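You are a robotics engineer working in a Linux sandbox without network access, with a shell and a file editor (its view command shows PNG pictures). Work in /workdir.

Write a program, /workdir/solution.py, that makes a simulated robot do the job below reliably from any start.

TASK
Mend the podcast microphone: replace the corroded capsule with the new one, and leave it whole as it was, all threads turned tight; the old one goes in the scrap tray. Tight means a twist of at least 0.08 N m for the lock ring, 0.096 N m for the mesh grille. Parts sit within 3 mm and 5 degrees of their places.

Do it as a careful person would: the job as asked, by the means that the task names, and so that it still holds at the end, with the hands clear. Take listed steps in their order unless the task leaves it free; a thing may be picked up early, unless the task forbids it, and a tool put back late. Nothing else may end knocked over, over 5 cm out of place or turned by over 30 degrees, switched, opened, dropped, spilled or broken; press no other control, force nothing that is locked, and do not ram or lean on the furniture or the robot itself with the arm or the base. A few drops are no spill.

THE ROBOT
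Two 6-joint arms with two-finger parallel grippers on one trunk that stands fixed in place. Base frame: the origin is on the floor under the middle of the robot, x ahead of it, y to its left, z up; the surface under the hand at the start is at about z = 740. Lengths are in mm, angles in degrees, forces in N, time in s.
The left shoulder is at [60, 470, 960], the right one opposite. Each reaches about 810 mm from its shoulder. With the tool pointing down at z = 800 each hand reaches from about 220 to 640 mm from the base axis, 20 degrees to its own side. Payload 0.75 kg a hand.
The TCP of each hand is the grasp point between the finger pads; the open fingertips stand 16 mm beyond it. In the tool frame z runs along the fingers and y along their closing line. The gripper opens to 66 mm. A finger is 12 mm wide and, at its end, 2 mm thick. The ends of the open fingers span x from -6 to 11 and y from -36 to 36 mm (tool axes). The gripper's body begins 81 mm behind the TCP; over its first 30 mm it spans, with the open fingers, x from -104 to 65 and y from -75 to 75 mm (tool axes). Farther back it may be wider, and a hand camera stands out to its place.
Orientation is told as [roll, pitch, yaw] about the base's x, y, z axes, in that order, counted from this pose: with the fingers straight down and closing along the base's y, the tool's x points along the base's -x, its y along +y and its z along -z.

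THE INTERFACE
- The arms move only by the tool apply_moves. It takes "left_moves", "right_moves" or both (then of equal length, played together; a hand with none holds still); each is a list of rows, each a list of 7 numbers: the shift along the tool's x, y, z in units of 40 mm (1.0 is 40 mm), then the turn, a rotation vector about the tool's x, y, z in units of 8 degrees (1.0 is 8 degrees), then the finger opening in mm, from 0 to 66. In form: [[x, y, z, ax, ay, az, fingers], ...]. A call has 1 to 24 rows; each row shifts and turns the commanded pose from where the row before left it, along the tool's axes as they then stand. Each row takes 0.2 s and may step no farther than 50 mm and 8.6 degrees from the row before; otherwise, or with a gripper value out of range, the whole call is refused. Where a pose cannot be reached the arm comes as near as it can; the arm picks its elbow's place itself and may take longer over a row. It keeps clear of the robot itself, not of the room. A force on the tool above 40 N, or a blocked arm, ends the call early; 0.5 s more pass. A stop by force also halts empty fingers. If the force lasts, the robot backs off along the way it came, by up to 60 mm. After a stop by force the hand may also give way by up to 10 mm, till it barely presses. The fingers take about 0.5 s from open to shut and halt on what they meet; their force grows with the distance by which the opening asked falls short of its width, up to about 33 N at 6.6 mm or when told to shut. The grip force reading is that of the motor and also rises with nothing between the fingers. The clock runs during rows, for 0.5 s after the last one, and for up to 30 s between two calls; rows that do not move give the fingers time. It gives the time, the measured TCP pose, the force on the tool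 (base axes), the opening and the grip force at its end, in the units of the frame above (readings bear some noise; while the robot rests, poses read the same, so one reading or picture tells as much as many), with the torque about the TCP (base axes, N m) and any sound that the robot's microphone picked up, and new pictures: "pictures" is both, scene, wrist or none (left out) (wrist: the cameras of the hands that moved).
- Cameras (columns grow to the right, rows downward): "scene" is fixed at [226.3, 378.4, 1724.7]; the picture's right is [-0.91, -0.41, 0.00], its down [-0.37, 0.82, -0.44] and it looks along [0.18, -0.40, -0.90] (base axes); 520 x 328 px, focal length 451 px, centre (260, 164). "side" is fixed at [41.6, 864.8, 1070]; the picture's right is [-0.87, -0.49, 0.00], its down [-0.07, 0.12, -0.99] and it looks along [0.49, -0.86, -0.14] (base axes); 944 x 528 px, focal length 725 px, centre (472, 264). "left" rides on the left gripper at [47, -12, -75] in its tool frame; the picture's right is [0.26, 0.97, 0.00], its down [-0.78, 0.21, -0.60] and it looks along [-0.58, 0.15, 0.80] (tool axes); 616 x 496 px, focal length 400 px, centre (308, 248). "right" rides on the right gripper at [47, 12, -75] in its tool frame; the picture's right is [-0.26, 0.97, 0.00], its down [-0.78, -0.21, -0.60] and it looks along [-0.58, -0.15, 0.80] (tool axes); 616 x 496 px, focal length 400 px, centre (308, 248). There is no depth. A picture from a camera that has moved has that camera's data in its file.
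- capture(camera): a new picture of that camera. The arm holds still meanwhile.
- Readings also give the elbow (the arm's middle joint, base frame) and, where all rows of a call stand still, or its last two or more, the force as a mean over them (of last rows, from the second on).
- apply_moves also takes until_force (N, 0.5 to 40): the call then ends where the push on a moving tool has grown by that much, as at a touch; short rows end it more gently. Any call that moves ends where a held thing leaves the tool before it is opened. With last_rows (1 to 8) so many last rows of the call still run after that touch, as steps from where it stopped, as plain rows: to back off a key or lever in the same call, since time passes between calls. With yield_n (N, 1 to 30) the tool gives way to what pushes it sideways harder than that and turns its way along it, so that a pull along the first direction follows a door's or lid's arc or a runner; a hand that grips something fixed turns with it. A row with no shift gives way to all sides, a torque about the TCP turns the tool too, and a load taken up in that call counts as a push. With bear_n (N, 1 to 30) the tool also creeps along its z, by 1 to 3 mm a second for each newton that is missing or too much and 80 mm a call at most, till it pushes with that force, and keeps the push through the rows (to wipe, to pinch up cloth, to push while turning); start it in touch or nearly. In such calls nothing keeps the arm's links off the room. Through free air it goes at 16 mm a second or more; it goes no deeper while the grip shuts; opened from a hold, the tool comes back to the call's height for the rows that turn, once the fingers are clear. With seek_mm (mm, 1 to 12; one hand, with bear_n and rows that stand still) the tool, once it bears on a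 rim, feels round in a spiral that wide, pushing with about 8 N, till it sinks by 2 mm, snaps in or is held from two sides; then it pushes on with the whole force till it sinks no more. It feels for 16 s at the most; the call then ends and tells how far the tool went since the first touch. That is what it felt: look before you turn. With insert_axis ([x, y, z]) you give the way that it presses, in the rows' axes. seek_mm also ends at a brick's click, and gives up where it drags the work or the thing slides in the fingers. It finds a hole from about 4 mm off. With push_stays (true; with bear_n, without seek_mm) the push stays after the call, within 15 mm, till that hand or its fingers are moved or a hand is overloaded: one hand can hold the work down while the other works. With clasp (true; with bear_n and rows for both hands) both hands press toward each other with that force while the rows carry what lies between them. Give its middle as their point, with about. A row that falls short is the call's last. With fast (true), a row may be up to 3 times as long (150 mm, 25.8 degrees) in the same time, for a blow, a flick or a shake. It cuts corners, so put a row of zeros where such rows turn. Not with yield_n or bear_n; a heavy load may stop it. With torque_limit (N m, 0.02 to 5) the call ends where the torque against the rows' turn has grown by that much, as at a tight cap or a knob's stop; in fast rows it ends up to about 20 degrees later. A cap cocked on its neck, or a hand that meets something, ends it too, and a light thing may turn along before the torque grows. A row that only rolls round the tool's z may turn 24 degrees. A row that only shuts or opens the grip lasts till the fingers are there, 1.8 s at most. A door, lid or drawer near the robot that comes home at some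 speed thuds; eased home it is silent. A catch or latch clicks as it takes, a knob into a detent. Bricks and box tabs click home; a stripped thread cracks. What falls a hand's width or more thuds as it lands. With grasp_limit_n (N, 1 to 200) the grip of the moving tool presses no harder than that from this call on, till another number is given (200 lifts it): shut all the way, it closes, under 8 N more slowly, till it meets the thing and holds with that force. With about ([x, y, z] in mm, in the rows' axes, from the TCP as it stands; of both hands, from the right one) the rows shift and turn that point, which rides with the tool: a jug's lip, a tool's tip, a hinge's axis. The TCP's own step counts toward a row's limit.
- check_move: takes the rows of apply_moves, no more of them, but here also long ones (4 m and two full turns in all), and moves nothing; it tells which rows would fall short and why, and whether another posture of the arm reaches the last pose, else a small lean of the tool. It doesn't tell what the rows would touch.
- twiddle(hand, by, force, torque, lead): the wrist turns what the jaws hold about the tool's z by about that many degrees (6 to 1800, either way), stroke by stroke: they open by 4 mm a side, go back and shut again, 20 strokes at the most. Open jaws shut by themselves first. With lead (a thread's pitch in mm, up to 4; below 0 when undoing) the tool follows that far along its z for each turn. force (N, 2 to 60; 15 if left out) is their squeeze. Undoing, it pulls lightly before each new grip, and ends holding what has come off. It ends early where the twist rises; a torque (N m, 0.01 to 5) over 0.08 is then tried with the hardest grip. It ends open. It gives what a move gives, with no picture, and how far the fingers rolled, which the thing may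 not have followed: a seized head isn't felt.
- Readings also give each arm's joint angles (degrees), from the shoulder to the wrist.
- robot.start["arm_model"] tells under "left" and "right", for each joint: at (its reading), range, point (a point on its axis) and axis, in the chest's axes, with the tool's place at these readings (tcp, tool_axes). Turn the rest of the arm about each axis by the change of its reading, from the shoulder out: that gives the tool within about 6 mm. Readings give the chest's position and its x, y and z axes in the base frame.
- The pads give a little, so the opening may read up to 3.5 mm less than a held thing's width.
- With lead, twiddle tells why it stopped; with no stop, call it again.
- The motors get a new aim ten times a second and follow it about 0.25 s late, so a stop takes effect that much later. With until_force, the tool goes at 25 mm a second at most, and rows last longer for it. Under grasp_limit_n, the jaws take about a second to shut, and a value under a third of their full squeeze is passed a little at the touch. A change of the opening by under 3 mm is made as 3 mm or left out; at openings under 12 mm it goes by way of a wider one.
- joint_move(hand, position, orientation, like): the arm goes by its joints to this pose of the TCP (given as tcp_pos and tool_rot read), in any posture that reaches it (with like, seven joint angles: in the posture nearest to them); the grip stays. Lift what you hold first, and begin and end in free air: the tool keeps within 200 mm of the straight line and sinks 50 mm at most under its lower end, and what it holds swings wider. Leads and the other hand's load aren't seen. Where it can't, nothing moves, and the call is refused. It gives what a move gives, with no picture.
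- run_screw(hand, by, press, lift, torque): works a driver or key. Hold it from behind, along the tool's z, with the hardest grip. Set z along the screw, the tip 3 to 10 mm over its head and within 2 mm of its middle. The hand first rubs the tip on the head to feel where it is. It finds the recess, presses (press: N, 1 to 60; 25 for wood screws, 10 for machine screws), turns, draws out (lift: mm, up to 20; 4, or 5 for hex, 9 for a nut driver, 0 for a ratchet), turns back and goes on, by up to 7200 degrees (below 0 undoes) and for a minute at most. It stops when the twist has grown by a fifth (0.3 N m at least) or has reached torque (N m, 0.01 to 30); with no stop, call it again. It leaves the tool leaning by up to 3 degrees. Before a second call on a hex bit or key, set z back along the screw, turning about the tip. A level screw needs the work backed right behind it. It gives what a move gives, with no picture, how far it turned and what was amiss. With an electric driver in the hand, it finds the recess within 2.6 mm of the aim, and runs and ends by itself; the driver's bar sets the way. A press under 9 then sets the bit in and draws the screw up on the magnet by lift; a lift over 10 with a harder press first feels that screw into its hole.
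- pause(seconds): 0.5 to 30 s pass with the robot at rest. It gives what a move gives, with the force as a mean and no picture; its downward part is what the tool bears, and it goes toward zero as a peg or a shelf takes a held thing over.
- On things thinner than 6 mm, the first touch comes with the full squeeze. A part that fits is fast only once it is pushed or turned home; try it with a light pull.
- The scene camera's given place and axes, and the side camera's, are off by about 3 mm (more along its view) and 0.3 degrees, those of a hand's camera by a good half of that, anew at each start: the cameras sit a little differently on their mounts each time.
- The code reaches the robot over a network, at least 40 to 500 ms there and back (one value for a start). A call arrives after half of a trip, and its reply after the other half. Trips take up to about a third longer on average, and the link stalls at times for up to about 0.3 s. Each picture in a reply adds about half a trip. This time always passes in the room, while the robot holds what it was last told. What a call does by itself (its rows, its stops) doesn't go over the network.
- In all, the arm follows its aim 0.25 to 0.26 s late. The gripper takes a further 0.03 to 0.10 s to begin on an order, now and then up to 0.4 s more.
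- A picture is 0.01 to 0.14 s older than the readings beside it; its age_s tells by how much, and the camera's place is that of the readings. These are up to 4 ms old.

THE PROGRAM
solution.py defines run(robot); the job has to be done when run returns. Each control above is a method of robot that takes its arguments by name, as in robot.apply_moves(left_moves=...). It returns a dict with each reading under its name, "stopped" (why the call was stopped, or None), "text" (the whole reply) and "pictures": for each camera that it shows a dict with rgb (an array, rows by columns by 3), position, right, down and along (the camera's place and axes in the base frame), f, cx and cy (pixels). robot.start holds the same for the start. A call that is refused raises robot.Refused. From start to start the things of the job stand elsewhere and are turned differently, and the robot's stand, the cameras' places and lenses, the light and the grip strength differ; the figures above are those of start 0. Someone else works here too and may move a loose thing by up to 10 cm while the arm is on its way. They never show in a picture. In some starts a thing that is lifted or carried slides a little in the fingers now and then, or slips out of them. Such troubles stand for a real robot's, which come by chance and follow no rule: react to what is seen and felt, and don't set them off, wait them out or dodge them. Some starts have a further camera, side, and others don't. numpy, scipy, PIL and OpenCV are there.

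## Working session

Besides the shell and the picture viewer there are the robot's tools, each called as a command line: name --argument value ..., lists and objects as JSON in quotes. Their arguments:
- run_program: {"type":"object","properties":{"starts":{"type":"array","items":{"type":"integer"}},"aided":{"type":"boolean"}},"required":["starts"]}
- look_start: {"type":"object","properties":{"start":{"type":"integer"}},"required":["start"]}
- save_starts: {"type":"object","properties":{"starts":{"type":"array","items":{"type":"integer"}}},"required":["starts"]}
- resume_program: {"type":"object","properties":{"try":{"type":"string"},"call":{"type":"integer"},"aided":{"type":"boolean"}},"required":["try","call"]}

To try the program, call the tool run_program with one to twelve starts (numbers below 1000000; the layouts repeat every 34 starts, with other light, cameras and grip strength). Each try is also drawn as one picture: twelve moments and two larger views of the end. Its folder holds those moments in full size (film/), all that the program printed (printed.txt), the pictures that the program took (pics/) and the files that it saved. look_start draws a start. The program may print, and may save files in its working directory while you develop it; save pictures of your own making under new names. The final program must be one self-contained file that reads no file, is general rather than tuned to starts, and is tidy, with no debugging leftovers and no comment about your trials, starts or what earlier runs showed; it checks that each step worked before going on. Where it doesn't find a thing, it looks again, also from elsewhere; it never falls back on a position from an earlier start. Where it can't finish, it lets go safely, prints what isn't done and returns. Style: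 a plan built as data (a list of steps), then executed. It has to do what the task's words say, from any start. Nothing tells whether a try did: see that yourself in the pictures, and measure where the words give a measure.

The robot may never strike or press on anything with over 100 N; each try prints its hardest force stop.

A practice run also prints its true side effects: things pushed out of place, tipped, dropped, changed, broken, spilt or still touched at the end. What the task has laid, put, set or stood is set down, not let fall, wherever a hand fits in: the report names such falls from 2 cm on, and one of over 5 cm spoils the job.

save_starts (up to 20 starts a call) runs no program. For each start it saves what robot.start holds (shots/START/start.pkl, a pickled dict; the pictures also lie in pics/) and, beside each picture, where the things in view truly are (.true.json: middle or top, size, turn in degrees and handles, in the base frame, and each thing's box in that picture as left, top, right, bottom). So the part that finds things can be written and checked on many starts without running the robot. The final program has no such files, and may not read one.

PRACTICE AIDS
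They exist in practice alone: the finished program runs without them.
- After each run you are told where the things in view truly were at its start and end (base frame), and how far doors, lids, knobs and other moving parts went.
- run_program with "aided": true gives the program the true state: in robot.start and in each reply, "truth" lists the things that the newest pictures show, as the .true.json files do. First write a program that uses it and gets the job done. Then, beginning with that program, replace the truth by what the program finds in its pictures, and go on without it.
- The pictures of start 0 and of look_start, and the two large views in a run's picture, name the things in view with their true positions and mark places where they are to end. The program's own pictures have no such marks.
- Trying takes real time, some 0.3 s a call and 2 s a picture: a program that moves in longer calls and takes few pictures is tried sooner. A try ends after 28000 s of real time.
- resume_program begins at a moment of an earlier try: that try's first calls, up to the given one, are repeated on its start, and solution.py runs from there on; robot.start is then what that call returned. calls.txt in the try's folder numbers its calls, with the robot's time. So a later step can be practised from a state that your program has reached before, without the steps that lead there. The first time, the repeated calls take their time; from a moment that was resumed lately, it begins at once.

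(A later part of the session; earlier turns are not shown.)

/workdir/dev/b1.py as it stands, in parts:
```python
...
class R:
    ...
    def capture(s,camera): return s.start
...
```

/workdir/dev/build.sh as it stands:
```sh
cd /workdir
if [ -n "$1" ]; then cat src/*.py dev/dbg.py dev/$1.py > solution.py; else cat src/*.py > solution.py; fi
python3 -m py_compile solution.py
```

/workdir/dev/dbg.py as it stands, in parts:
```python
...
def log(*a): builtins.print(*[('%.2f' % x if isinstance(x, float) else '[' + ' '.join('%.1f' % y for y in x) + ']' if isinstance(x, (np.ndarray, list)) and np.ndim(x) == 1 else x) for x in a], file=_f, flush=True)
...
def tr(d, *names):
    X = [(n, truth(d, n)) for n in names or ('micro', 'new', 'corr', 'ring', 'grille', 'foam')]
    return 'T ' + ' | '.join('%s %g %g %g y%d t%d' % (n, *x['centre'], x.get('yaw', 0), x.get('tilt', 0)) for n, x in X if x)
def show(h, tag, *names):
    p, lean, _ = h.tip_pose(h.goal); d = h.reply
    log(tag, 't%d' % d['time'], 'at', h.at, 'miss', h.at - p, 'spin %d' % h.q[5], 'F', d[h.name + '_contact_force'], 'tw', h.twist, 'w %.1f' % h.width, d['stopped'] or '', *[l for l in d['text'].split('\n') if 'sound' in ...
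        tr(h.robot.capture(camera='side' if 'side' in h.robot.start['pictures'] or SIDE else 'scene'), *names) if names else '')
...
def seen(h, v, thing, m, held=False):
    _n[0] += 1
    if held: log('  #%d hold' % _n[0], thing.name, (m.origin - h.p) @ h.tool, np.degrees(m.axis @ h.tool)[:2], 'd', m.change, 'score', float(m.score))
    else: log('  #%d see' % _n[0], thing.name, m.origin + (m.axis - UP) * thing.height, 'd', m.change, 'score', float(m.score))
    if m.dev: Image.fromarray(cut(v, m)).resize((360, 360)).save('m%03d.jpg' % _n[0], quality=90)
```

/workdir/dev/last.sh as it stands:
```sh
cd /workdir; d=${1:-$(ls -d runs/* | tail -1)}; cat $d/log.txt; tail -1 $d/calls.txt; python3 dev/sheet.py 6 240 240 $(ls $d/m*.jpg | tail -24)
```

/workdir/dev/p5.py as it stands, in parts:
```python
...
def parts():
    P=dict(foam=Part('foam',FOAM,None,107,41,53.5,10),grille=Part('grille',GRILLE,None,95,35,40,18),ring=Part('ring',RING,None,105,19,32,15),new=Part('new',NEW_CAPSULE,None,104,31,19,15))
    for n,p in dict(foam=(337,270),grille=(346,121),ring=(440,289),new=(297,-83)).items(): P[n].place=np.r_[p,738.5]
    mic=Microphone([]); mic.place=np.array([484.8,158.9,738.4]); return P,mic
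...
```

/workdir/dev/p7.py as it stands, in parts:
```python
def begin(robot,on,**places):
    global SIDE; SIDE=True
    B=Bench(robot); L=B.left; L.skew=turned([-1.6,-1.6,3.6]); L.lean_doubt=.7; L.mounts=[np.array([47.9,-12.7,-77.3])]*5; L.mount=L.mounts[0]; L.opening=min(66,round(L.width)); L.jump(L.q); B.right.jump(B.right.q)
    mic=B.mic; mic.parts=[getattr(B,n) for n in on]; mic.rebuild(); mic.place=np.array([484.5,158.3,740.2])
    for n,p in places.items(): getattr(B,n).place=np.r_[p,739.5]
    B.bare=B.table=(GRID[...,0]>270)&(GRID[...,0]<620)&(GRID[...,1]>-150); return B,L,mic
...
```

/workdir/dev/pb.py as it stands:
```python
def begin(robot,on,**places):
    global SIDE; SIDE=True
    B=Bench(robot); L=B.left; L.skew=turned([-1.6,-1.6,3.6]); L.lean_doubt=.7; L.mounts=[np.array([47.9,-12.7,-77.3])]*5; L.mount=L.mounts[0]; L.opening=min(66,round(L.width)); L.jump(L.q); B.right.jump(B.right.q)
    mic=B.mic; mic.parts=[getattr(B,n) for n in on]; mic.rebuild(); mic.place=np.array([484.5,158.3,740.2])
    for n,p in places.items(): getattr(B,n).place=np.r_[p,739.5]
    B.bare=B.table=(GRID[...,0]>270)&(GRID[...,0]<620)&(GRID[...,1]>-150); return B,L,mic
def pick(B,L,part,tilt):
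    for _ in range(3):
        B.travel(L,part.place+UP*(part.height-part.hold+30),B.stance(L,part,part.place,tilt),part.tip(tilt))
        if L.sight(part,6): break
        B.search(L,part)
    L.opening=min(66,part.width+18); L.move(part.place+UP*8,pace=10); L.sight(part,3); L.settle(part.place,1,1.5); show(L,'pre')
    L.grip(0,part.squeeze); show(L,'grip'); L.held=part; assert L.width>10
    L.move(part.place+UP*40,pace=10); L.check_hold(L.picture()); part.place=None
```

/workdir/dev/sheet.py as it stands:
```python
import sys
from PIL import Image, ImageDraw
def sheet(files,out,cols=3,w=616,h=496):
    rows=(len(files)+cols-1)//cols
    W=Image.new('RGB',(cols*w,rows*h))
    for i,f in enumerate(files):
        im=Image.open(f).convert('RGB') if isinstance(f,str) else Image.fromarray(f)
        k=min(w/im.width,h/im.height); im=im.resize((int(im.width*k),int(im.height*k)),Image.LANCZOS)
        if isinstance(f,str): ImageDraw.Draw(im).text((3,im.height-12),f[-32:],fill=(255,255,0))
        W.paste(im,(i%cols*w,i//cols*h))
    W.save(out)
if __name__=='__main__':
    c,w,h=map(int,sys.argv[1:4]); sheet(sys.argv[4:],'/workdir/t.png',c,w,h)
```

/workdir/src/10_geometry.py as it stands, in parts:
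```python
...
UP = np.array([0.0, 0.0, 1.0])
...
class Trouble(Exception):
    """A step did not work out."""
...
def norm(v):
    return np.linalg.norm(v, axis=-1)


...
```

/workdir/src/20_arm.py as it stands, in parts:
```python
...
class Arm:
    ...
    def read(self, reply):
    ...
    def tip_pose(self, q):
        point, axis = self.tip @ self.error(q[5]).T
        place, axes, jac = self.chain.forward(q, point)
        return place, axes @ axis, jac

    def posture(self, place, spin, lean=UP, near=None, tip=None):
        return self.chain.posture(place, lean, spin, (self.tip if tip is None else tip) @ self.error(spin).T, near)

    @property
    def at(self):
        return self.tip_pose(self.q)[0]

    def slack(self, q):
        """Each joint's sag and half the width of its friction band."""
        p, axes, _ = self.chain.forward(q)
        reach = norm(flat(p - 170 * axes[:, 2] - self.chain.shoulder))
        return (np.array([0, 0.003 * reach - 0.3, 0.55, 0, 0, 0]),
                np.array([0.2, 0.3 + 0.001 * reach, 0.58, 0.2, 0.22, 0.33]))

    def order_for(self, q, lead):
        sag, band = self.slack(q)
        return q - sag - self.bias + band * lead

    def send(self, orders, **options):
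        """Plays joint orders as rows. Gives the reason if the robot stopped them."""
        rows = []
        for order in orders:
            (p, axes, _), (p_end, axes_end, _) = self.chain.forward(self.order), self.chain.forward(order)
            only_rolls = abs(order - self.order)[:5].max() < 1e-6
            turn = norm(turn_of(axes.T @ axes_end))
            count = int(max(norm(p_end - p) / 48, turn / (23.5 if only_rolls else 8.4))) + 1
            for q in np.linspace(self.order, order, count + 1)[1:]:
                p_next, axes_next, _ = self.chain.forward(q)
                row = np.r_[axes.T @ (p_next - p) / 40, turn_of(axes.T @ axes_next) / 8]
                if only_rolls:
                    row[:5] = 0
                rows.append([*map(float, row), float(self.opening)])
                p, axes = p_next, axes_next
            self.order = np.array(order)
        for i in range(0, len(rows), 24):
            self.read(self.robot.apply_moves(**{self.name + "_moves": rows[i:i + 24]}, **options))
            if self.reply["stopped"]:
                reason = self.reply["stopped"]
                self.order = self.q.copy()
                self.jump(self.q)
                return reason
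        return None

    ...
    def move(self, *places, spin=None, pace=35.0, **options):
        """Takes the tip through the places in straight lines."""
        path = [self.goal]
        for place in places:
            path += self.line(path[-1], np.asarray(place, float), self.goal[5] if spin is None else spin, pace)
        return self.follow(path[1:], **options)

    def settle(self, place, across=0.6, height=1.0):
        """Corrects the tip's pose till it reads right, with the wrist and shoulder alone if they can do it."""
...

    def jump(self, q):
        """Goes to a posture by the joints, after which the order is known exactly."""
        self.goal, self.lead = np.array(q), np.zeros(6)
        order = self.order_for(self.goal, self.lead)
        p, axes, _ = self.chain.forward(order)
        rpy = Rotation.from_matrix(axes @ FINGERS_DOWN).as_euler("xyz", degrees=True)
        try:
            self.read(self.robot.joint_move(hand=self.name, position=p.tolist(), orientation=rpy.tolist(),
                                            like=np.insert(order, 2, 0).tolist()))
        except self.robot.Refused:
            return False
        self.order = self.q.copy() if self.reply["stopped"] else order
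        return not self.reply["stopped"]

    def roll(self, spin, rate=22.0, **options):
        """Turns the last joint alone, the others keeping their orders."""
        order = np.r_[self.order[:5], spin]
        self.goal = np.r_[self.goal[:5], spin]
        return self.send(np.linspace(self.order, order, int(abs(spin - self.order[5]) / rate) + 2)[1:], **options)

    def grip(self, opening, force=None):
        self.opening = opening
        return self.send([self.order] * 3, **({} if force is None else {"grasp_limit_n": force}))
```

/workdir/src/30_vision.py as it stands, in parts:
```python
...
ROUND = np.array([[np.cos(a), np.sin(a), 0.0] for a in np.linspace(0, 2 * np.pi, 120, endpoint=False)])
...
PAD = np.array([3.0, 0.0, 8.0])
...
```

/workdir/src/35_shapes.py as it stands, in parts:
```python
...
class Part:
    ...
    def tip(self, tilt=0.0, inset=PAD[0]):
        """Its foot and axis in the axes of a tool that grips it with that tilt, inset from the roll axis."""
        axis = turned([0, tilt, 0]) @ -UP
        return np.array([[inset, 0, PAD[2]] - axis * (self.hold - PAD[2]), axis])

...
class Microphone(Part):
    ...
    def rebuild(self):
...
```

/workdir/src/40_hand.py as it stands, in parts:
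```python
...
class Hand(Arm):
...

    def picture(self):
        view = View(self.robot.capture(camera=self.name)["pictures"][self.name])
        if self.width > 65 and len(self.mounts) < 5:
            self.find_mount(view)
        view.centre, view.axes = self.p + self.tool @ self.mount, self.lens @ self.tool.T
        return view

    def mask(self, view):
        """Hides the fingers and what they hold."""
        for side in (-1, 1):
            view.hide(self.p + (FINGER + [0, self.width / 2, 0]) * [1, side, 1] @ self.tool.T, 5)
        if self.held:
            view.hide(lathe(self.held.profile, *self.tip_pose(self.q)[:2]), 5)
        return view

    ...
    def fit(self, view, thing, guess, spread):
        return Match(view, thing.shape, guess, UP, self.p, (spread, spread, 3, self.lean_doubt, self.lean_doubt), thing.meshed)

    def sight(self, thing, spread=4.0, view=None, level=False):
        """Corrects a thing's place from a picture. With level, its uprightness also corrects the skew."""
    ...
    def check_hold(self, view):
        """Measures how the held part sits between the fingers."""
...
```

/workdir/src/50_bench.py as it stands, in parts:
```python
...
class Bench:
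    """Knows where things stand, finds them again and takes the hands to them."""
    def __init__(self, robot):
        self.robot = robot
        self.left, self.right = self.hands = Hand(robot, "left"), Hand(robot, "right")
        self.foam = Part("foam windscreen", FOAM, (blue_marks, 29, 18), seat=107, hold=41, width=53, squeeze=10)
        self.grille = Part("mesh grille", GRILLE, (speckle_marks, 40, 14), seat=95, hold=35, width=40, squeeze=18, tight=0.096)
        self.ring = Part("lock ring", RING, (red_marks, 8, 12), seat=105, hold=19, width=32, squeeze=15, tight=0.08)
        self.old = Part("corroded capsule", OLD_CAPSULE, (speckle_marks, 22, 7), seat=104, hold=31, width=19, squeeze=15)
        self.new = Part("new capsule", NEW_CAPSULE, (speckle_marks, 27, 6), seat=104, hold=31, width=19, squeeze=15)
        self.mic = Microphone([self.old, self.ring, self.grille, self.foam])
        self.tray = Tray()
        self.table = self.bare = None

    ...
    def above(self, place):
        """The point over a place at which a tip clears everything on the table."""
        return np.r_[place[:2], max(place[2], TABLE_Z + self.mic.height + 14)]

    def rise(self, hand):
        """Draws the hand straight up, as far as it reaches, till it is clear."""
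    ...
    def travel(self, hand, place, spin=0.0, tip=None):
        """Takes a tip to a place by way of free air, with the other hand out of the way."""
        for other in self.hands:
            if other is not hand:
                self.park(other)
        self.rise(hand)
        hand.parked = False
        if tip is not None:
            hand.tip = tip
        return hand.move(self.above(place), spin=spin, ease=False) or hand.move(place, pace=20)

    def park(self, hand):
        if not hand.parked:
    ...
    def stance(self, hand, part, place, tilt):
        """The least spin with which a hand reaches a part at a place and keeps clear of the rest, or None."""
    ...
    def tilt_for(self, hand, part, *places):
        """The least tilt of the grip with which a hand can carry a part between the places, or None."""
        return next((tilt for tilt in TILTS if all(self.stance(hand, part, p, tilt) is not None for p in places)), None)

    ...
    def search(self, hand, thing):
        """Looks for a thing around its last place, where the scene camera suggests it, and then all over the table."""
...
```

```bash
cd /workdir; sh dev/last.sh
```

```text
  #1 see microphone [483.6 158.1 740.7] d [-0.9 -0.2 0.5 -0.2 -0.1] score 0.87
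grip t620 at [483.5 158.8 844.3] miss [-0.1 0.7 0.6] spin 159 F [-3.6 2.1 -0.1] tw -0.01 w 32.0  T micro 484 155 796 y-46 t0 | ring 484 155 853 y-145 t0
roll t623 at [482.3 158.2 843.8] miss [0.8 -0.6 0.1] spin 60 F [0.0 -1.4 -0.4] tw 0.16 w 31.8  T micro 482 155 797 y-49 t0 | ring 481 155 853 y116 t0
spin 56.6 lag 0.63 tw 0.17 w 31.7 [482.4 158.0]  T micro 481 155 797 y-49 t0 | ring 481 155 853 y112 t0
spin 52.8 lag 0.83 tw 0.10 w 31.7 [482.2 157.9]  
spin 48.4 lag 0.37 tw 0.13 w 31.7 [482.6 158.0]  
spin 44.7 lag 0.74 tw 0.13 w 31.7 [482.6 157.9]  T micro 481 154 797 y-50 t0 | ring 481 155 853 y101 t0
spin 40.4 lag 0.41 tw 0.10 w 31.7 [482.6 157.8]  
spin 36.5 lag 0.49 tw 0.11 w 31.7 [480.4 159.3]  
spin 32.4 lag 0.40 tw 0.14 w 31.7 [480.4 159.3]  T micro 479 156 796 y-50 t0 | ring 479 156 852 y89 t0
spin 28.5 lag 0.48 tw 0.13 w 31.7 [480.3 159.3]  
spin 24.5 lag 0.54 tw 0.13 w 31.7 [480.3 159.2]  
spin 20.6 lag 0.57 tw 0.13 w 31.7 [479.9 159.2]  T micro 479 156 797 y-50 t0 | ring 479 156 852 y77 t0
spin 16.5 lag 0.48 tw 0.08 w 31.7 [479.8 159.0]  
spin 12.3 lag 0.26 tw 0.12 w 31.7 [479.9 159.0]  
spin 8.5 lag 0.51 tw 0.08 w 31.7 [479.8 158.9]  T micro 479 156 796 y-50 t0 | ring 479 156 852 y65 t0
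spin 4.2 lag 0.19 tw 0.11 w 31.7 [479.8 158.9]  
spin 0.4 lag 0.42 tw 0.10 w 31.7 [478.8 159.5]  
spin -3.4 lag 0.56 tw 0.16 w 31.7 [478.7 159.5]  T micro 478 157 796 y-51 t0 | ring 478 157 852 y53 t0
spin -7.4 lag 0.65 tw 0.15 w 31.7 [478.8 159.5]  
spin -11.4 lag 0.60 tw 0.19 w 31.7 [478.8 159.4]  
spin -15.1 lag 0.88 tw 0.23 w 31.7 [478.8 159.4]  T micro 478 157 797 y-51 t0 | ring 478 157 852 y42 t0
spin -19.4 lag 0.62 tw 0.20 w 31.7 [478.8 159.3]  T micro 478 157 797 y-51 t0 | ring 478 157 852 y38 t0
spin -23.2 lag 0.79 tw 0.17 w 31.4 [479.3 158.4]  T micro 478 157 796 y-52 t0 | ring 478 157 852 y37 t0
spin -27.5 lag 0.53 tw 0.21 w 31.2 [479.5 157.7]  T micro 478 157 796 y-52 t0 | ring 478 157 852 y35 t0
spin -31.2 lag 0.77 tw 0.25 w 31.2 [478.8 158.6]  T micro 478 158 797 y-53 t0 | ring 478 158 852 y32 t0
spin -35.3 lag 0.74 tw 0.28 w 31.2 [479.1 158.8]  T micro 478 158 796 y-54 t0 | ring 478 158 852 y28 t0
spin -39.4 lag 0.58 tw 0.19 w 31.1 [479.2 159.0]  T micro 479 158 797 y-55 t0 | ring 479 158 852 y24 t0
spin -43.4 lag 0.64 tw 0.28 w 31.1 [480.4 159.7]  T micro 479 159 796 y-56 t0 | ring 479 159 852 y21 t0
open t651 at [480.8 159.4 842.9] miss [-1.9 -1.3 -0.8] spin -43 F [0.6 -0.6 -1.4] tw 0.08 w 46.1  T micro 479 159 796 y-56 t0 | ring 479 159 852 y21 t0
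467 651.9 s capture
```

```bash
cd /workdir; cat dev/pb.py - > dev/p7.py <<'EOF'
def run(robot):
    B,L,mic=begin(robot,['new','ring'],foam=(337,270),grille=(346,121),old=(520,292)); ring=B.ring; N=('micro','ring'); ring.rise=.5; mic.rebuild()
    L.tip=ring.tip(0,1.5)
    L.roll(160); L.sight(mic,2,level=True); L.settle(mic.place+UP*(103.5+ring.rise),.7,1.2); L.grip(0,200); show(L,'grip',*N)
    L.move(L.at-UP*5,ease=False); show(L,'press',*N)
    for k in range(3):
        r=L.roll(-70,5,torque_limit=.02); show(L,'roll',*N); log(r)
        if not r: break
    log(L.reply['text'])
    L.move(L.at); L.grip(46); show(L,'open',*N)
EOF
sh dev/build.sh p7
```

```text
(no output)
```

resume_program --try "023_start0" --call 413 --aided true

```text
start 0: the program ran to its end; ended at 645 s after 25 calls; force stops 0; side effects: none; picture: runs/025_start0/film.png
truly, at the start (base frame, mm): podcast microphone middle [479.0, 156.0, 796.0], turned -60.0 degrees; new capsule middle [294.0, -88.0, 755.0], turned -145.0 degrees; foam windscreen middle [479.0, 156.0, 876.0], turned -60.0 degrees; mesh grille middle [479.0, 156.0, 864.0], turned -60.0 degrees; scrap tray top [502.0, -70.0, 744.0], turned -90.0 degrees; capsule holder middle [362.0, -40.0, 746.0], turned 90.0 degrees; scrap tray middle [502.0, -70.0, 753.0], turned -90.0 degrees; red plug middle [408.0, -425.0, 745.0], turned 90.0 degrees; black keycap middle [362.0, 456.0, 745.0], turned -84.0 degrees
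truly, at the end (base frame, mm): podcast microphone middle [483.0, 155.0, 796.0], turned -51.0 degrees; new capsule middle [483.0, 155.0, 859.0], turned -121.0 degrees; foam windscreen middle [337.0, 267.0, 769.0], turned -62.0 degrees; lock ring middle [483.0, 155.0, 852.0], turned 27.0 degrees; mesh grille middle [346.0, 118.0, 769.0], turned 43.0 degrees; corroded capsule middle [518.0, 290.0, 755.0], turned -29.0 degrees; scrap tray top [502.0, -70.0, 744.0], turned -90.0 degrees; scrap tray middle [502.0, -70.0, 753.0], turned -90.0 degrees; capsule holder middle [362.0, -40.0, 746.0], turned 90.0 degrees; leaflet middle [754.0, 153.0, 873.0], turned -88.0 degrees; red plug middle [408.0, -465.0, 745.0], turned 90.0 degrees; red plug middle [408.0, -425.0, 745.0], turned 90.0 degrees; jog wheel middle [542.0, 450.0, 748.0], turned 90.0 degrees; orange keycap middle [422.0, 456.0, 745.0], turned -99.0 degrees; red patch lead middle [524.0, -445.0, 742.0]; black keycap middle [362.0, 456.0, 745.0], turned -84.0 degrees
```

```bash
cd /workdir; sh dev/last.sh
```

```text
  #1 see microphone [483.6 158.1 740.7] d [-0.9 -0.2 0.5 -0.3 -0.1] score 0.87
grip t620 at [484.1 158.2 844.1] miss [0.5 0.1 0.1] spin 159 F [-0.1 0.6 -0.8] tw -0.04 w 32.0  T micro 484 155 797 y-46 t0 | ring 484 155 853 y-145 t0
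press t621 at [484.3 158.3 844.1] miss [0.2 0.1 5.0] spin 159 F [-1.8 2.8 8.2] tw -0.07 w 32.0  T micro 484 155 796 y-46 t0 | ring 484 155 853 y-144 t0
roll t636 at [483.8 159.4 842.2] miss [0.0 -0.1 0.0] spin -36 F [1.5 -1.8 0.6] tw -0.00 w 30.9  T micro 484 155 796 y-46 t0 | ring 484 155 852 y30 t0
stopped in row 17 (left hand): the torque grew by the amount asked; the commanded pose is now the measured one
roll t638 at [483.7 159.5 842.2] miss [-0.1 -0.1 0.0] spin -38 F [-4.2 2.3 0.2] tw -0.06 w 30.9  T micro 483 155 796 y-51 t0 | ring 483 155 852 y29 t0
stopped in row 2 (left hand): the torque grew by the amount asked; the commanded pose is now the measured one
roll t641 at [483.8 159.5 842.2] miss [-0.0 0.0 0.0] spin -39 F [-4.0 2.4 1.5] tw -0.03 w 30.9  T micro 483 155 796 y-51 t0 | ring 483 155 852 y27 t0
stopped in row 2 (left hand): the torque grew by the amount asked; the commanded pose is now the measured one
time: 641.0
left_tcp_pos: [484.0, 158.2, 861.2]
left_tool_rot: [-2.2, -0.7, -74.8]
left_contact_force: [-4.0, 2.4, 1.5]
left_wrist_torque: [-0.13, -0.02, -0.03]
left_gripper_width: 30.9
left_grip_force: 29.2
left_joint angles: [35.5, 41.0, 0.0, 65.7, 2.2, 74.1, -40.0]
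left_elbow: [256.9, 328.8, 1147.1]
right_tcp_pos: [318.4, -446.0, 1011.4]
right_tool_rot: [0.1, -0.1, 5.2]
right_contact_force: [-0.1, 0.1, -0.6]
right_wrist_torque: [-0.01, 0.01, 0.0]
right_gripper_width: 66.0
right_grip_force: 0.0
right_joint angles: [5.2, -18.0, 0.0, 118.1, 0.1, 79.9, -0.1]
right_elbow: [23.8, -473.0, 1264.0]
chest position: [0.0, -0.1, 959.9]
chest axes: [[1.0, 0.0, 0.0], [0.0, 1.0, 0.0], [0.0, 0.0, 1.0]]
open t644 at [483.5 159.9 842.4] miss [-0.3 0.5 0.2] spin -39 F [-4.3 3.3 -1.9] tw -0.03 w 45.9  T micro 483 155 796 y-51 t0 | ring 483 155 852 y27 t0
438 644.5 s capture
```

```bash
cd /workdir
cat > src/60_job.py <<'EOF'
# ---------------------------------------------------------------- the steps

THREAD_RISE = 3.2
STROKE = 160.0
HARDEST = 200


class Job(Bench):
    """The steps of the repair. Each checks its outcome and raises Trouble where it cannot get there."""

    # -------- gripping and letting go

    def approach(self, hand, thing, part, tilt, inset=PAD[0]):
        """Brings the open fingers just over a part, which stands by itself or is the top of the thing."""
        for _ in range(4):
            foot = thing.place + UP * (0 if part is thing else part.seat + part.rise)
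            spin = self.stance(hand, part, foot, tilt) or 0.0
            hand.opening = 66.0
            self.travel(hand, thing.place + UP * (thing.height - part.hold + 28), spin, part.tip(tilt, inset))
            before = thing.place
            if hand.sight(thing, 6, level=thing is self.mic):
                if norm(thing.place - before) < 6:
                    return True
            else:
                self.search(hand, thing)
                if norm(thing.place - before) > 15:
                    return False
        raise Trouble("the %s does not show clearly" % thing.name)

    def close_on(self, hand, thing, part, squeeze):
        """Centres the fingers round a part and shuts them. Tells whether they hold it."""
        lift = UP * (0 if part is thing else part.seat + part.rise)
        hand.opening = min(66.0, part.width + 18)
        if norm(thing.place + lift - hand.at) > 8:
            hand.move(np.r_[thing.place[:2], hand.at[2]], thing.place + lift + UP * 3, pace=8)
        if not hand.sight(thing, 3, level=thing is self.mic) or norm(thing.place + lift - hand.at) > 12:
            return False
        hand.settle(thing.place + lift, 0.9, 1.3)
        hand.grip(0.0, squeeze)
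        hand.held = part
        show(hand, "grip " + part.name)  # DEV
        return hand.holds()

    def let_go(self, hand):
        """Takes the load off the fingers and opens them."""
        if hand.held:
            hand.relax()
            hand.grip(min(66.0, hand.held.width + 16))
            hand.held = None

    def pick(self, hand, part, *onward):
        """Picks a part up from the table, with a grip that also suits the places it goes to."""
        for _ in range(6):
            tilt = self.tilt_for(hand, part, part.place, *onward)
            if tilt is None:
                return False
            if self.approach(hand, part, part, tilt) and self.close_on(hand, part, part, part.squeeze):
                hand.move(hand.at + UP * 30, pace=8)
                if hand.holds() and hand.check_hold(hand.picture()):
                    part.place = None
                    return True
                hand.move(part.place, pace=5)
            self.let_go(hand)
        raise Trouble("the %s cannot be picked up" % part.name)

    def put_on(self, part):
        """Lowers the held part onto the microphone in short steps, starting afresh where it catches."""
        hand, mic = self.left, self.mic
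        rest = part.seat + (THREAD_RISE if part.tight else 0)
        lag = 7 if part is self.foam else 2.5
        self.travel(hand, mic.place + UP * (mic.height + 12), self.stance(hand, part, mic.place + UP * rest, hand.tilt) or 0.0)
        height = mic.height + 3
        for attempt in range(10):
            view = hand.picture()
            hand.check_hold(view)
            hand.sight(mic, 3, hand.mask(view))
            axis = mic.place + 0.25 * attempt * ROUND[attempt * 46 % 120]
            hand.settle(axis + UP * height, 0.7, 1.5)
            while hand.holds() and hand.at[2] - axis[2] < height + lag and height > rest - lag - 5:
                height -= 5
                hand.move(axis + UP * height, pace=2, ease=False)
                show(hand, "down %d" % height)  # DEV
            height = hand.at[2] - axis[2]
            if height < rest + 2:
                break
            height += 4
            hand.move(axis + UP * height, pace=3)
        self.let_go(hand)
        mic.parts.append(part)
        part.rise = rest - part.seat
        mic.rebuild()

    def gauge(self, part):
        """How far the microphone's top part stands above its seat, or None if it does not show there."""
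        hand, mic = self.left, self.mic
        view = hand.mask(hand.picture())
        if not hand.sight(mic, 3, view, level=True):
            return None
        match = hand.fit(view, part, mic.place + UP * (part.seat + part.rise), 1.0)
        seen(hand, view, part, match)  # DEV
        log("rise", float(match.origin[2] - mic.place[2] - part.seat))  # DEV
        return match.origin[2] - mic.place[2] - part.seat if match.score > 0.4 else None

    def tighten(self, part):
        """Screws a part down stroke by stroke, pressing so that the microphone does not turn along."""
        hand, mic = self.left, self.mic
        self.approach(hand, mic, part, 0, 1.2)
        for _ in range(8):
            hand.roll(STROKE)
            self.close_on(hand, mic, part, HARDEST)
            hand.move(hand.at - UP * 5, ease=False)
            show(hand, "press", "micro", part.name)  # DEV
            stop = hand.roll(-STROKE, 5 if part.rise < 1.2 else 10, torque_limit=0.02)
            log(stop)  # DEV
            self.let_go(hand)
            show(hand, "stroke", "micro", part.name)  # DEV
            part.rise = max(0.0, part.rise - (STROKE - hand.q[5]) / 360)
            mic.rebuild()
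            if stop:
                break


EOF
python3 - <<'EOF'
s=open('/workdir/src/40_hand.py').read()
s=s.replace('''    def picture(self):''','''    @property
    def tilt(self):
        return np.degrees(np.arctan2(-self.tip[1, 0], -self.tip[1, 2]))

    def holds(self):
        return self.held is not None and abs(self.width - self.held.width) < 3.5

    def picture(self):''')
open('/workdir/src/40_hand.py','w').write(s)
s=open('/workdir/src/20_arm.py').read()
s=s.replace('''    def jump(self, q):''','''    def relax(self):
        """Stays where it is without pushing."""
        self.goal, self.lead = self.q.copy(), np.zeros(6)
        self.send([self.order_for(self.goal, self.lead)])

    def jump(self, q):''')
s=s.replace('''                reason = self.reply["stopped"]
''','''                reason = self.reply["stopped"]
                show(self, "STOPPED")  # DEV
''')
open('/workdir/src/20_arm.py','w').write(s)
s=open('/workdir/src/50_bench.py').read()
s=s.replace("seat=105, hold=19","seat=105, hold=18")
s=s.replace('''        self.rise(hand)
        hand.parked = False
        if tip is not None:
            hand.tip = tip
        return hand.move(self.above(place), spin=spin, ease=False) or hand.move(place, pace=20)''','''        self.rise(hand)
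        hand.parked = False
        if tip is not None:
            hand.tip = tip
        if not hand.held:
            hand.opening = 66.0
        return hand.move(self.above(place), place, spin=spin, pace=28)''')
open('/workdir/src/50_bench.py','w').write(s)
s=open('/workdir/src/60_job.py').read()
s=s.replace("            hand.opening = 66.0\n","")
open('/workdir/src/60_job.py','w').write(s)
s=open('/workdir/dev/pb.py').read(); s=s[:s.index('def pick')].replace('Bench(','Job(')
open('/workdir/dev/pb.py','w').write(s)
EOF
cat dev/pb.py - > dev/p8.py <<'EOF'
def run(robot):
    B,L,mic=begin(robot,['new','ring'],foam=(337,270),grille=(346,121),old=(520,292))
    g=B.grille; B.pick(L,g,mic.place+UP*g.seat); B.put_on(g); show(L,'on','micro','grille'); B.gauge(g); B.tighten(g); B.gauge(g)
    g=B.foam; B.pick(L,g,mic.place+UP*g.seat); B.put_on(g); show(L,'on','micro','foam','grille'); B.gauge(g); B.rise(L); B.gauge(g)
EOF
sh dev/build.sh p8
```

```text
(no output)
```

resume_program --try "025_start0" --call 438 --aided true

```text
start 0: the program crashed; ended at 910 s after 152 calls; force stops 0; side effects: none; picture: runs/026_start0/film.png
truly, at the start (base frame, mm): podcast microphone middle [479.0, 156.0, 796.0], turned -60.0 degrees; new capsule middle [294.0, -88.0, 755.0], turned -145.0 degrees; foam windscreen middle [479.0, 156.0, 876.0], turned -60.0 degrees; mesh grille middle [479.0, 156.0, 864.0], turned -60.0 degrees; scrap tray top [502.0, -70.0, 744.0], turned -90.0 degrees; capsule holder middle [362.0, -40.0, 746.0], turned 90.0 degrees; scrap tray middle [502.0, -70.0, 753.0], turned -90.0 degrees; red plug middle [408.0, -425.0, 745.0], turned 90.0 degrees; black keycap middle [362.0, 456.0, 745.0], turned -84.0 degrees
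truly, at the end (base frame, mm): podcast microphone middle [484.0, 155.0, 796.0], turned -51.0 degrees; foam windscreen middle [339.0, 266.0, 769.0], turned -62.0 degrees; mesh grille middle [484.0, 155.0, 864.0], turned 72.0 degrees; corroded capsule middle [518.0, 290.0, 755.0], turned -29.0 degrees; scrap tray top [502.0, -70.0, 744.0], turned -90.0 degrees; jog wheel middle [542.0, 450.0, 748.0], turned 90.0 degrees; red plug middle [408.0, -465.0, 745.0], turned 90.0 degrees; red plug middle [408.0, -425.0, 745.0], turned 90.0 degrees; capsule holder middle [362.0, -40.0, 746.0], turned 90.0 degrees; red patch lead middle [524.0, -445.0, 742.0]; scrap tray middle [502.0, -70.0, 753.0], turned -90.0 degrees; leaflet middle [754.0, 153.0, 873.0], turned -88.0 degrees
Traceback (most recent call last):
  File "solution.py", line 1083, in run
    g=B.foam; B.pick(L,g,mic.place+UP*g.seat); B.put_on(g); show(L,'on','micro','foam','grille'); B.gauge(g); B.rise(L); B.gauge(g)
              ~~~~~~^^^^^^^^^^^^^^^^^^^^^^^^^
  File "solution.py", line 981, in pick
    raise Trouble("the %s cannot be picked up" % part.name)
<run_path>.Trouble: the foam windscreen cannot be picked up
```

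```bash
cd /workdir; sh dev/last.sh
```

```text
  #1 see mesh grille [348.2 122.0 738.5] d [2.3 0.9 -1.0 0.2 0.1] score 0.63
  #2 see mesh grille [347.9 122.3 739.4] d [-0.2 0.2 0.8 -0.1 -0.0] score 0.61
grip mesh grille t660 at [349.0 122.0 739.6] miss [1.1 -0.2 0.2] spin 0 F [3.0 -3.3 -0.6] tw -0.03 w 39.9  
  #3 hold mesh grille [4.2 -0.0 34.9] [-0.2 0.1] d [1.1 0.0 -0.1 0.1 0.2] score 0.77
  #4 hold mesh grille [4.3 0.0 35.1] [-0.3 0.1] d [0.0 0.1 0.2 0.0 0.1] score 0.53
  #5 see microphone [483.9 157.8 740.5] d [-0.7 -0.2 0.3 -0.3 -0.1] score 0.97
down 132 t672 at [485.4 159.3 871.4] miss [1.4 1.5 -1.7] spin 0 F [12.0 -9.3 -0.1] tw 0.00 w 39.9  
down 127 t673 at [484.1 159.1 864.4] miss [0.2 1.3 -3.7] spin 0 F [3.3 -1.7 2.7] tw 0.05 w 39.9  
down 122 t674 at [483.2 159.5 859.4] miss [-0.7 1.7 -3.7] spin 0 F [3.0 -2.9 1.7] tw 0.12 w 39.9  
down 117 t676 at [482.2 159.1 854.5] miss [-1.8 1.2 -3.6] spin 0 F [-5.3 4.3 0.8] tw -0.04 w 39.9  
down 112 t677 at [482.8 158.8 851.5] miss [-1.2 0.9 -1.6] spin 0 F [0.9 -0.2 2.5] tw -0.01 w 39.9  
down 107 t678 at [483.2 158.3 846.2] miss [-0.8 0.5 -1.9] spin 0 F [2.6 -0.1 2.9] tw -0.02 w 39.9  
down 102 t680 at [483.0 158.5 840.8] miss [-1.0 0.6 -2.3] spin 0 F [0.2 1.3 2.4] tw -0.06 w 39.9  
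down 97 t681 at [483.9 158.4 837.7] miss [-0.1 0.5 -0.4] spin 0 F [5.1 -2.3 6.2] tw -0.04 w 39.9  
down 92 t682 at [484.6 158.0 836.7] miss [0.7 0.1 3.6] spin 0 F [5.3 -2.8 11.1] tw -0.02 w 39.7  
on t684 at [484.7 157.8 836.6] miss [0.1 -0.2 -0.0] spin 0 F [7.4 -4.3 0.1] tw -0.07 w 55.7  T micro 483 155 796 y-51 t0 | grille 483 155 867 y59 t0
  #6 see microphone [483.9 158.4 740.2] d [0.1 0.4 -0.3 -0.3 -0.2] score 0.73
  #7 see mesh grille [484.1 158.3 838.2] d [0.1 -0.1 -0.2 -0.2 -0.1] score 0.62
rise 2.97
  #8 see microphone [484.1 158.1 740.2] d [0.0 -0.1 -0.0 -0.0 -0.1] score 0.75
  #9 see microphone [483.7 158.0 740.0] d [-0.5 -0.0 -0.2 0.2 0.2] score 0.77
grip mesh grille t700 at [484.2 158.0 836.9] miss [0.6 -0.0 -1.3] spin 160 F [6.3 -4.2 1.1] tw -0.07 w 39.6  
press t701 at [484.1 158.2 836.8] miss [-0.2 0.1 4.9] spin 160 F [-11.6 8.7 5.5] tw -0.05 w 39.6  T micro 483 155 797 y-51 t0 | mesh grille 484 155 867 y60 t0
None
stroke t717 at [484.3 158.2 836.0] miss [0.1 0.2 -0.0] spin -159 F [1.6 -1.3 -1.2] tw -0.05 w 55.5  T micro 484 155 796 y-51 t0 | mesh grille 484 155 866 y101 t0
  #10 see microphone [483.8 158.1 740.5] d [0.2 0.0 0.5 0.0 -0.0] score 0.76
grip mesh grille t725 at [484.5 157.7 838.0] miss [0.7 -0.4 0.2] spin 159 F [5.8 -5.1 0.2] tw -0.02 w 39.8  
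press t725 at [484.6 157.7 838.0] miss [0.1 0.0 5.0] spin 159 F [-1.3 2.5 8.7] tw -0.17 w 39.8  T micro 484 155 796 y-51 t0 | mesh grille 484 155 866 y101 t0
None
stroke t741 at [485.4 157.6 836.7] miss [0.2 -0.0 0.0] spin -159 F [4.0 -2.5 0.3] tw -0.04 w 55.8  T micro 484 155 796 y-51 t0 | mesh grille 484 155 865 y142 t0
  #11 see microphone [483.6 157.9 740.1] d [-0.1 -0.3 -0.3 -0.1 -0.0] score 0.78
grip mesh grille t752 at [484.1 157.9 836.2] miss [0.5 0.1 -0.3] spin 159 F [6.7 -3.7 0.5] tw -0.06 w 39.8  
press t753 at [484.5 158.0 836.1] miss [0.3 0.0 4.9] spin 159 F [5.2 -3.1 12.8] tw -0.03 w 39.8  T micro 484 155 796 y-51 t0 | mesh grille 484 155 865 y142 t0
None
stroke t768 at [485.1 157.4 834.3] miss [0.6 -0.3 -0.1] spin -159 F [4.3 -2.9 -0.4] tw -0.01 w 55.8  T micro 484 155 796 y-51 t0 | mesh grille 484 155 865 y-178 t0
  #12 see microphone [484.0 158.1 740.2] d [0.4 0.3 0.1 0.0 -0.0] score 0.78
grip mesh grille t784 at [484.5 157.9 835.8] miss [0.5 -0.2 -0.2] spin 159 F [3.2 -2.5 -0.5] tw 0.01 w 39.6  
press t785 at [484.7 157.7 835.7] miss [0.1 -0.2 4.9] spin 159 F [-13.7 9.4 5.6] tw -0.05 w 39.6  T micro 484 155 797 y-51 t0 | mesh grille 484 155 865 y-178 t0
STOPPED t794 at [484.5 157.8 835.7] miss [-0.5 -0.7 4.9] spin 49 F [4.7 -2.9 3.7] tw -0.20 w 39.6 stopped in row 24 (left hand): the torque grew by the amount asked; the commanded pose is now the measured one 
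stopped in row 24 (left hand): the torque grew by the amount asked; the commanded pose is now the measured one
stroke t798 at [484.5 157.8 835.9] miss [0.0 0.0 0.1] spin 49 F [-1.2 0.7 -0.9] tw -0.03 w 55.5  T micro 484 155 796 y-51 t0 | mesh grille 484 155 864 y72 t0
  #13 see microphone [484.4 158.1 740.2] d [0.4 -0.0 0.0 -0.1 -0.1] score 0.70
  #14 see mesh grille [484.6 158.2 835.1] d [0.2 0.0 -0.3 -0.2 0.1] score 0.58
rise -0.08
  #15 see foam windscreen [337.4 269.6 740.1] d [0.3 -0.6 0.6 0.4 -0.1] score 0.94
  #16 see foam windscreen [337.4 269.6 739.9] d [0.1 0.2 -0.2 0.4 -0.3] score 0.94
grip foam windscreen t815 at [336.2 270.7 739.0] miss [-1.3 1.1 -1.0] spin 0 F [-3.7 1.8 -0.8] tw -0.00 w 45.4  
  #17 see foam windscreen [336.0 271.4 740.1] d [-1.5 1.7 0.1 0.3 -0.2] score 0.95
  #18 see foam windscreen [335.9 271.6 740.1] d [0.0 0.3 0.0 0.4 -0.3] score 0.95
grip foam windscreen t833 at [338.4 271.0 740.8] miss [2.5 -0.6 0.8] spin 0 F [-1.0 0.8 0.5] tw -0.06 w 44.0  
  #19 see foam windscreen [337.6 270.8 740.2] d [1.6 -1.0 0.0 0.3 -0.2] score 0.95
  #20 see foam windscreen [337.5 271.2 739.9] d [-0.0 0.6 -0.3 0.4 -0.3] score 0.94
grip foam windscreen t849 at [338.4 271.0 739.0] miss [0.9 -0.2 -0.9] spin 0 F [-2.6 1.5 0.4] tw 0.02 w 46.9  
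  #21 see foam windscreen [337.8 271.0 740.0] d [0.2 -0.5 0.1 0.4 -0.1] score 0.96
  #22 see foam windscreen [338.1 270.7 740.0] d [0.3 -0.2 -0.0 0.3 -0.2] score 0.95
grip foam windscreen t864 at [338.4 270.6 739.5] miss [0.3 -0.1 -0.5] spin 0 F [-4.0 1.7 -0.2] tw -0.04 w 44.1  
  #23 see foam windscreen [337.3 271.0 740.3] d [-0.8 0.1 0.3 0.3 -0.1] score 0.95
  #24 see foam windscreen [337.8 271.0 739.8] d [0.5 0.2 -0.4 0.4 -0.4] score 0.95
grip foam windscreen t888 at [339.0 269.8 740.9] miss [1.2 -1.2 0.6] spin 0 F [-2.7 0.8 -0.1] tw 0.03 w 44.4  
  #25 see foam windscreen [337.2 270.2 740.2] d [-0.7 -1.0 0.4 0.3 -0.2] score 0.95
  #26 see foam windscreen [337.5 270.5 740.0] d [0.4 0.5 -0.2 0.4 -0.3] score 0.95
grip foam windscreen t907 at [339.4 269.1 740.8] miss [1.9 -1.4 0.4] spin 0 F [-2.3 1.6 0.5] tw 0.07 w 48.4  
590 909.9 s apply_moves
```

View /workdir/t.png

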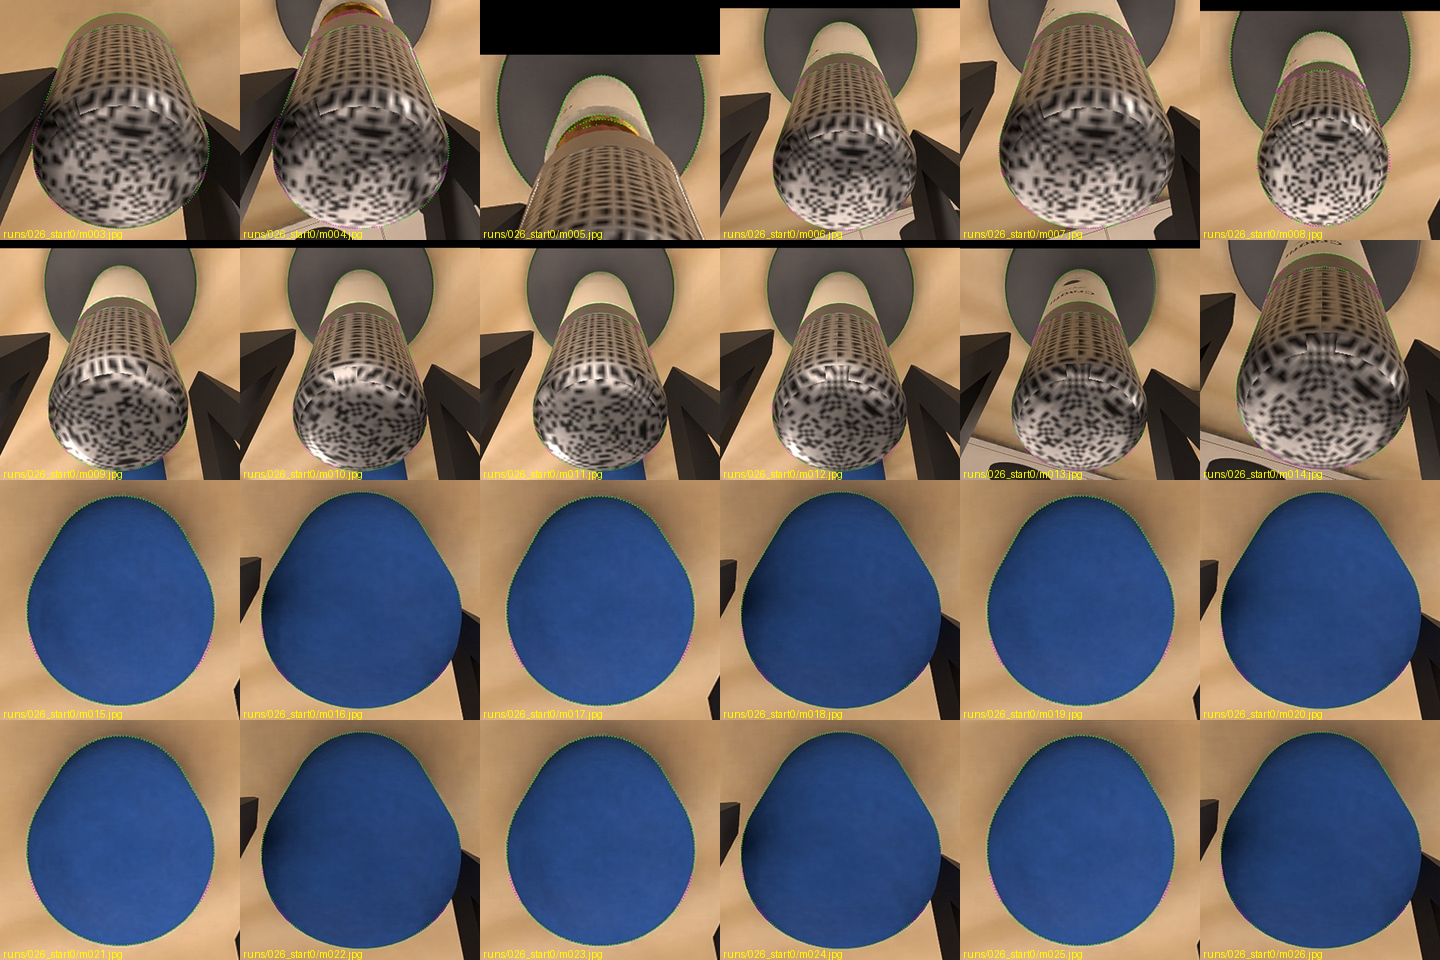

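```bash
cd /workdir; sed -i 's/width=53, squeeze=10/width=51, squeeze=4/' src/50_bench.py; sed -i 's/abs(self.width - self.held.width) < 3.5/0.8 < self.width \/ self.held.width < 1.15/' src/40_hand.py
cat dev/pb.py - > dev/p8.py <<'EOF'
def run(robot):
    B,L,mic=begin(robot,['new','ring','grille'],foam=(337,270),old=(520,292)); g=B.grille; N=('micro','grille')
    B.approach(L,mic,g,0,1.2); L.roll(60); B.close_on(L,mic,g,200); L.move(L.at-UP*5,ease=False); show(L,'press',*N)
    for k in range(26):
        L.roll(L.goal[5]-4); d=L.reply
        log('spin %.1f tw %.2f w %.1f'%(L.q[5],L.twist,L.width),d['stopped'] or '',tr(robot.capture(camera='side'),*N) if k%2==0 else '')
        if d['stopped'] or L.twist>.4: break
    B.let_go(L); show(L,'open',*N)
    g=B.foam; B.pick(L,g,mic.place+UP*g.seat); B.put_on(g); show(L,'on','micro','foam','grille'); B.gauge(g); B.rise(L); B.gauge(g)
EOF
sh dev/build.sh p8
```

```text
(no output)
```

resume_program --try "026_start0" --call 590 --aided true

```text
start 0: the program crashed; ended at 1072 s after 103 calls; force stops 0; side effects: none; picture: runs/027_start0/film.png
truly, at the start (base frame, mm): podcast microphone middle [479.0, 156.0, 796.0], turned -60.0 degrees; new capsule middle [294.0, -88.0, 755.0], turned -145.0 degrees; foam windscreen middle [479.0, 156.0, 876.0], turned -60.0 degrees; mesh grille middle [479.0, 156.0, 864.0], turned -60.0 degrees; scrap tray top [502.0, -70.0, 744.0], turned -90.0 degrees; capsule holder middle [362.0, -40.0, 746.0], turned 90.0 degrees; scrap tray middle [502.0, -70.0, 753.0], turned -90.0 degrees; red plug middle [408.0, -425.0, 745.0], turned 90.0 degrees; black keycap middle [362.0, 456.0, 745.0], turned -84.0 degrees
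truly, at the end (base frame, mm): podcast microphone middle [484.0, 155.0, 796.0], turned -52.0 degrees; foam windscreen middle [334.0, 271.0, 769.0], turned -64.0 degrees; mesh grille middle [484.0, 155.0, 864.0], turned 56.0 degrees; corroded capsule middle [518.0, 290.0, 755.0], turned -29.0 degrees; scrap tray top [502.0, -70.0, 744.0], turned -90.0 degrees; jog wheel middle [542.0, 450.0, 748.0], turned 90.0 degrees; red plug middle [408.0, -465.0, 745.0], turned 90.0 degrees; red plug middle [408.0, -425.0, 745.0], turned 90.0 degrees; capsule holder middle [362.0, -40.0, 746.0], turned 90.0 degrees; red patch lead middle [524.0, -445.0, 742.0]; scrap tray middle [502.0, -70.0, 753.0], turned -90.0 degrees; leaflet middle [754.0, 153.0, 873.0], turned -88.0 degrees
Traceback (most recent call last):
  File "solution.py", line 1088, in run
    g=B.foam; B.pick(L,g,mic.place+UP*g.seat); B.put_on(g); show(L,'on','micro','foam','grille'); B.gauge(g); B.rise(L); B.gauge(g)
              ~~~~~~^^^^^^^^^^^^^^^^^^^^^^^^^
  File "solution.py", line 981, in pick
    raise Trouble("the %s cannot be picked up" % part.name)
<run_path>.Trouble: the foam windscreen cannot be picked up
```

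```bash
cd /workdir; sh dev/last.sh
```

```text
  #1 see microphone [484.4 157.5 739.9] d [-0.2 -0.6 -0.3 -0.4 -0.3] score 0.74
  #2 see microphone [484.3 157.9 740.2] d [0.0 0.3 0.2 0.2 0.0] score 0.72
grip mesh grille t930 at [484.7 157.9 835.8] miss [0.5 -0.0 0.6] spin 59 F [-1.2 0.6 -0.1] tw -0.03 w 39.7  
press t930 at [484.8 157.8 835.4] miss [0.1 -0.1 4.6] spin 59 F [4.3 -3.7 13.4] tw -0.07 w 39.7  T micro 484 155 796 y-51 t0 | grille 484 155 864 y72 t0
spin 56.6 tw 0.21 w 39.6  T micro 484 155 796 y-51 t0 | grille 484 155 864 y69 t0
spin 52.6 tw 0.26 w 39.6  
spin 48.6 tw 0.26 w 39.6  T micro 484 155 796 y-51 t0 | grille 484 155 864 y61 t0
spin 44.8 tw 0.31 w 39.5  
spin 40.9 tw 0.36 w 39.4  T micro 484 155 796 y-51 t0 | grille 484 155 864 y57 t0
spin 37.6 tw 0.63 w 39.3  
open t939 at [484.6 157.9 835.0] miss [-0.1 0.1 0.1] spin 37 F [2.3 -1.4 -0.8] tw 0.02 w 56.3  T micro 484 155 796 y-52 t0 | grille 484 155 864 y56 t0
  #3 see foam windscreen [338.7 269.3 740.3] d [1.7 -0.8 0.8 0.3 -0.1] score 0.95
  #4 see foam windscreen [339.1 269.5 740.0] d [0.5 0.2 -0.3 0.3 -0.4] score 0.94
grip foam windscreen t953 at [339.9 268.5 739.9] miss [0.8 -1.0 -0.1] spin 0 F [-0.5 -1.8 0.5] tw 0.02 w 47.9  
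  #5 hold foam windscreen [0.8 -0.2 44.0] [-0.7 -0.0] d [-2.5 -0.2 3.0 -0.0 0.7] score 0.24
  #6 see foam windscreen [338.8 269.2 740.2] d [-0.4 -0.4 0.3 0.2 -0.2] score 0.95
  #7 see foam windscreen [338.6 269.7 739.7] d [-0.1 0.5 -0.5 0.3 -0.4] score 0.93
grip foam windscreen t975 at [339.1 269.4 739.4] miss [0.5 -0.2 0.2] spin 0 F [-1.7 0.2 -0.4] tw 0.02 w 48.8  
  #8 hold foam windscreen [1.1 -0.5 43.3] [-0.2 0.0] d [-2.0 -0.5 2.3 0.0 0.2] score 0.25
  #9 see foam windscreen [337.6 270.7 740.2] d [-1.1 0.9 0.5 0.2 -0.3] score 0.96
  #10 see foam windscreen [337.8 271.1 739.9] d [0.3 0.5 -0.3 0.3 -0.3] score 0.95
grip foam windscreen t1000 at [338.1 270.7 740.2] miss [0.2 -0.3 0.4] spin 0 F [2.2 -0.3 -0.5] tw 0.02 w 45.1  
  #11 hold foam windscreen [-0.4 -0.4 43.9] [-0.2 0.0] d [-3.5 -0.4 2.9 0.0 0.2] score 0.25
  #12 see foam windscreen [336.9 269.8 740.2] d [-1.1 -1.4 0.4 0.2 -0.1] score 0.96
  #13 see foam windscreen [338.1 269.7 739.9] d [1.3 -0.1 -0.3 0.2 -0.4] score 0.95
grip foam windscreen t1021 at [337.9 268.9 740.9] miss [-0.1 -0.8 1.0] spin 0 F [-0.1 -1.0 0.1] tw 0.00 w 49.0  
  #14 hold foam windscreen [0.5 -0.3 45.9] [-0.2 0.0] d [-2.6 -0.3 4.9 0.0 0.2] score 0.23
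  #15 see foam windscreen [337.2 270.2 740.2] d [-1.0 0.4 0.3 0.2 -0.2] score 0.96
  #16 see foam windscreen [337.1 270.4 740.0] d [0.0 0.3 -0.3 0.3 -0.2] score 0.94
grip foam windscreen t1042 at [336.8 270.6 740.1] miss [-0.3 0.2 0.1] spin 0 F [-0.9 0.4 0.3] tw -0.04 w 46.9  
  #17 hold foam windscreen [0.4 0.2 43.8] [-0.4 -0.0] d [-2.9 0.2 2.8 -0.0 0.4] score 0.28
  #18 see foam windscreen [336.4 271.1 740.2] d [-0.8 0.7 0.2 0.3 -0.2] score 0.96
  #19 see foam windscreen [336.4 271.3 739.6] d [0.1 0.2 -0.6 0.3 -0.4] score 0.94
grip foam windscreen t1063 at [336.7 271.3 740.7] miss [0.4 0.0 1.0] spin 0 F [-0.3 -1.4 0.2] tw 0.04 w 47.7  
  #20 hold foam windscreen [1.1 0.5 44.3] [-1.0 0.1] d [-2.5 0.6 3.3 0.1 1.0] score 0.28
693 1071.8 s apply_moves
```

```bash
cd /workdir; d=runs/027_start0; python3 dev/sheet.py 4 360 360 $d/m004.jpg $d/m005.jpg $d/m011.jpg $d/m014.jpg
```

```text
(no output)
```

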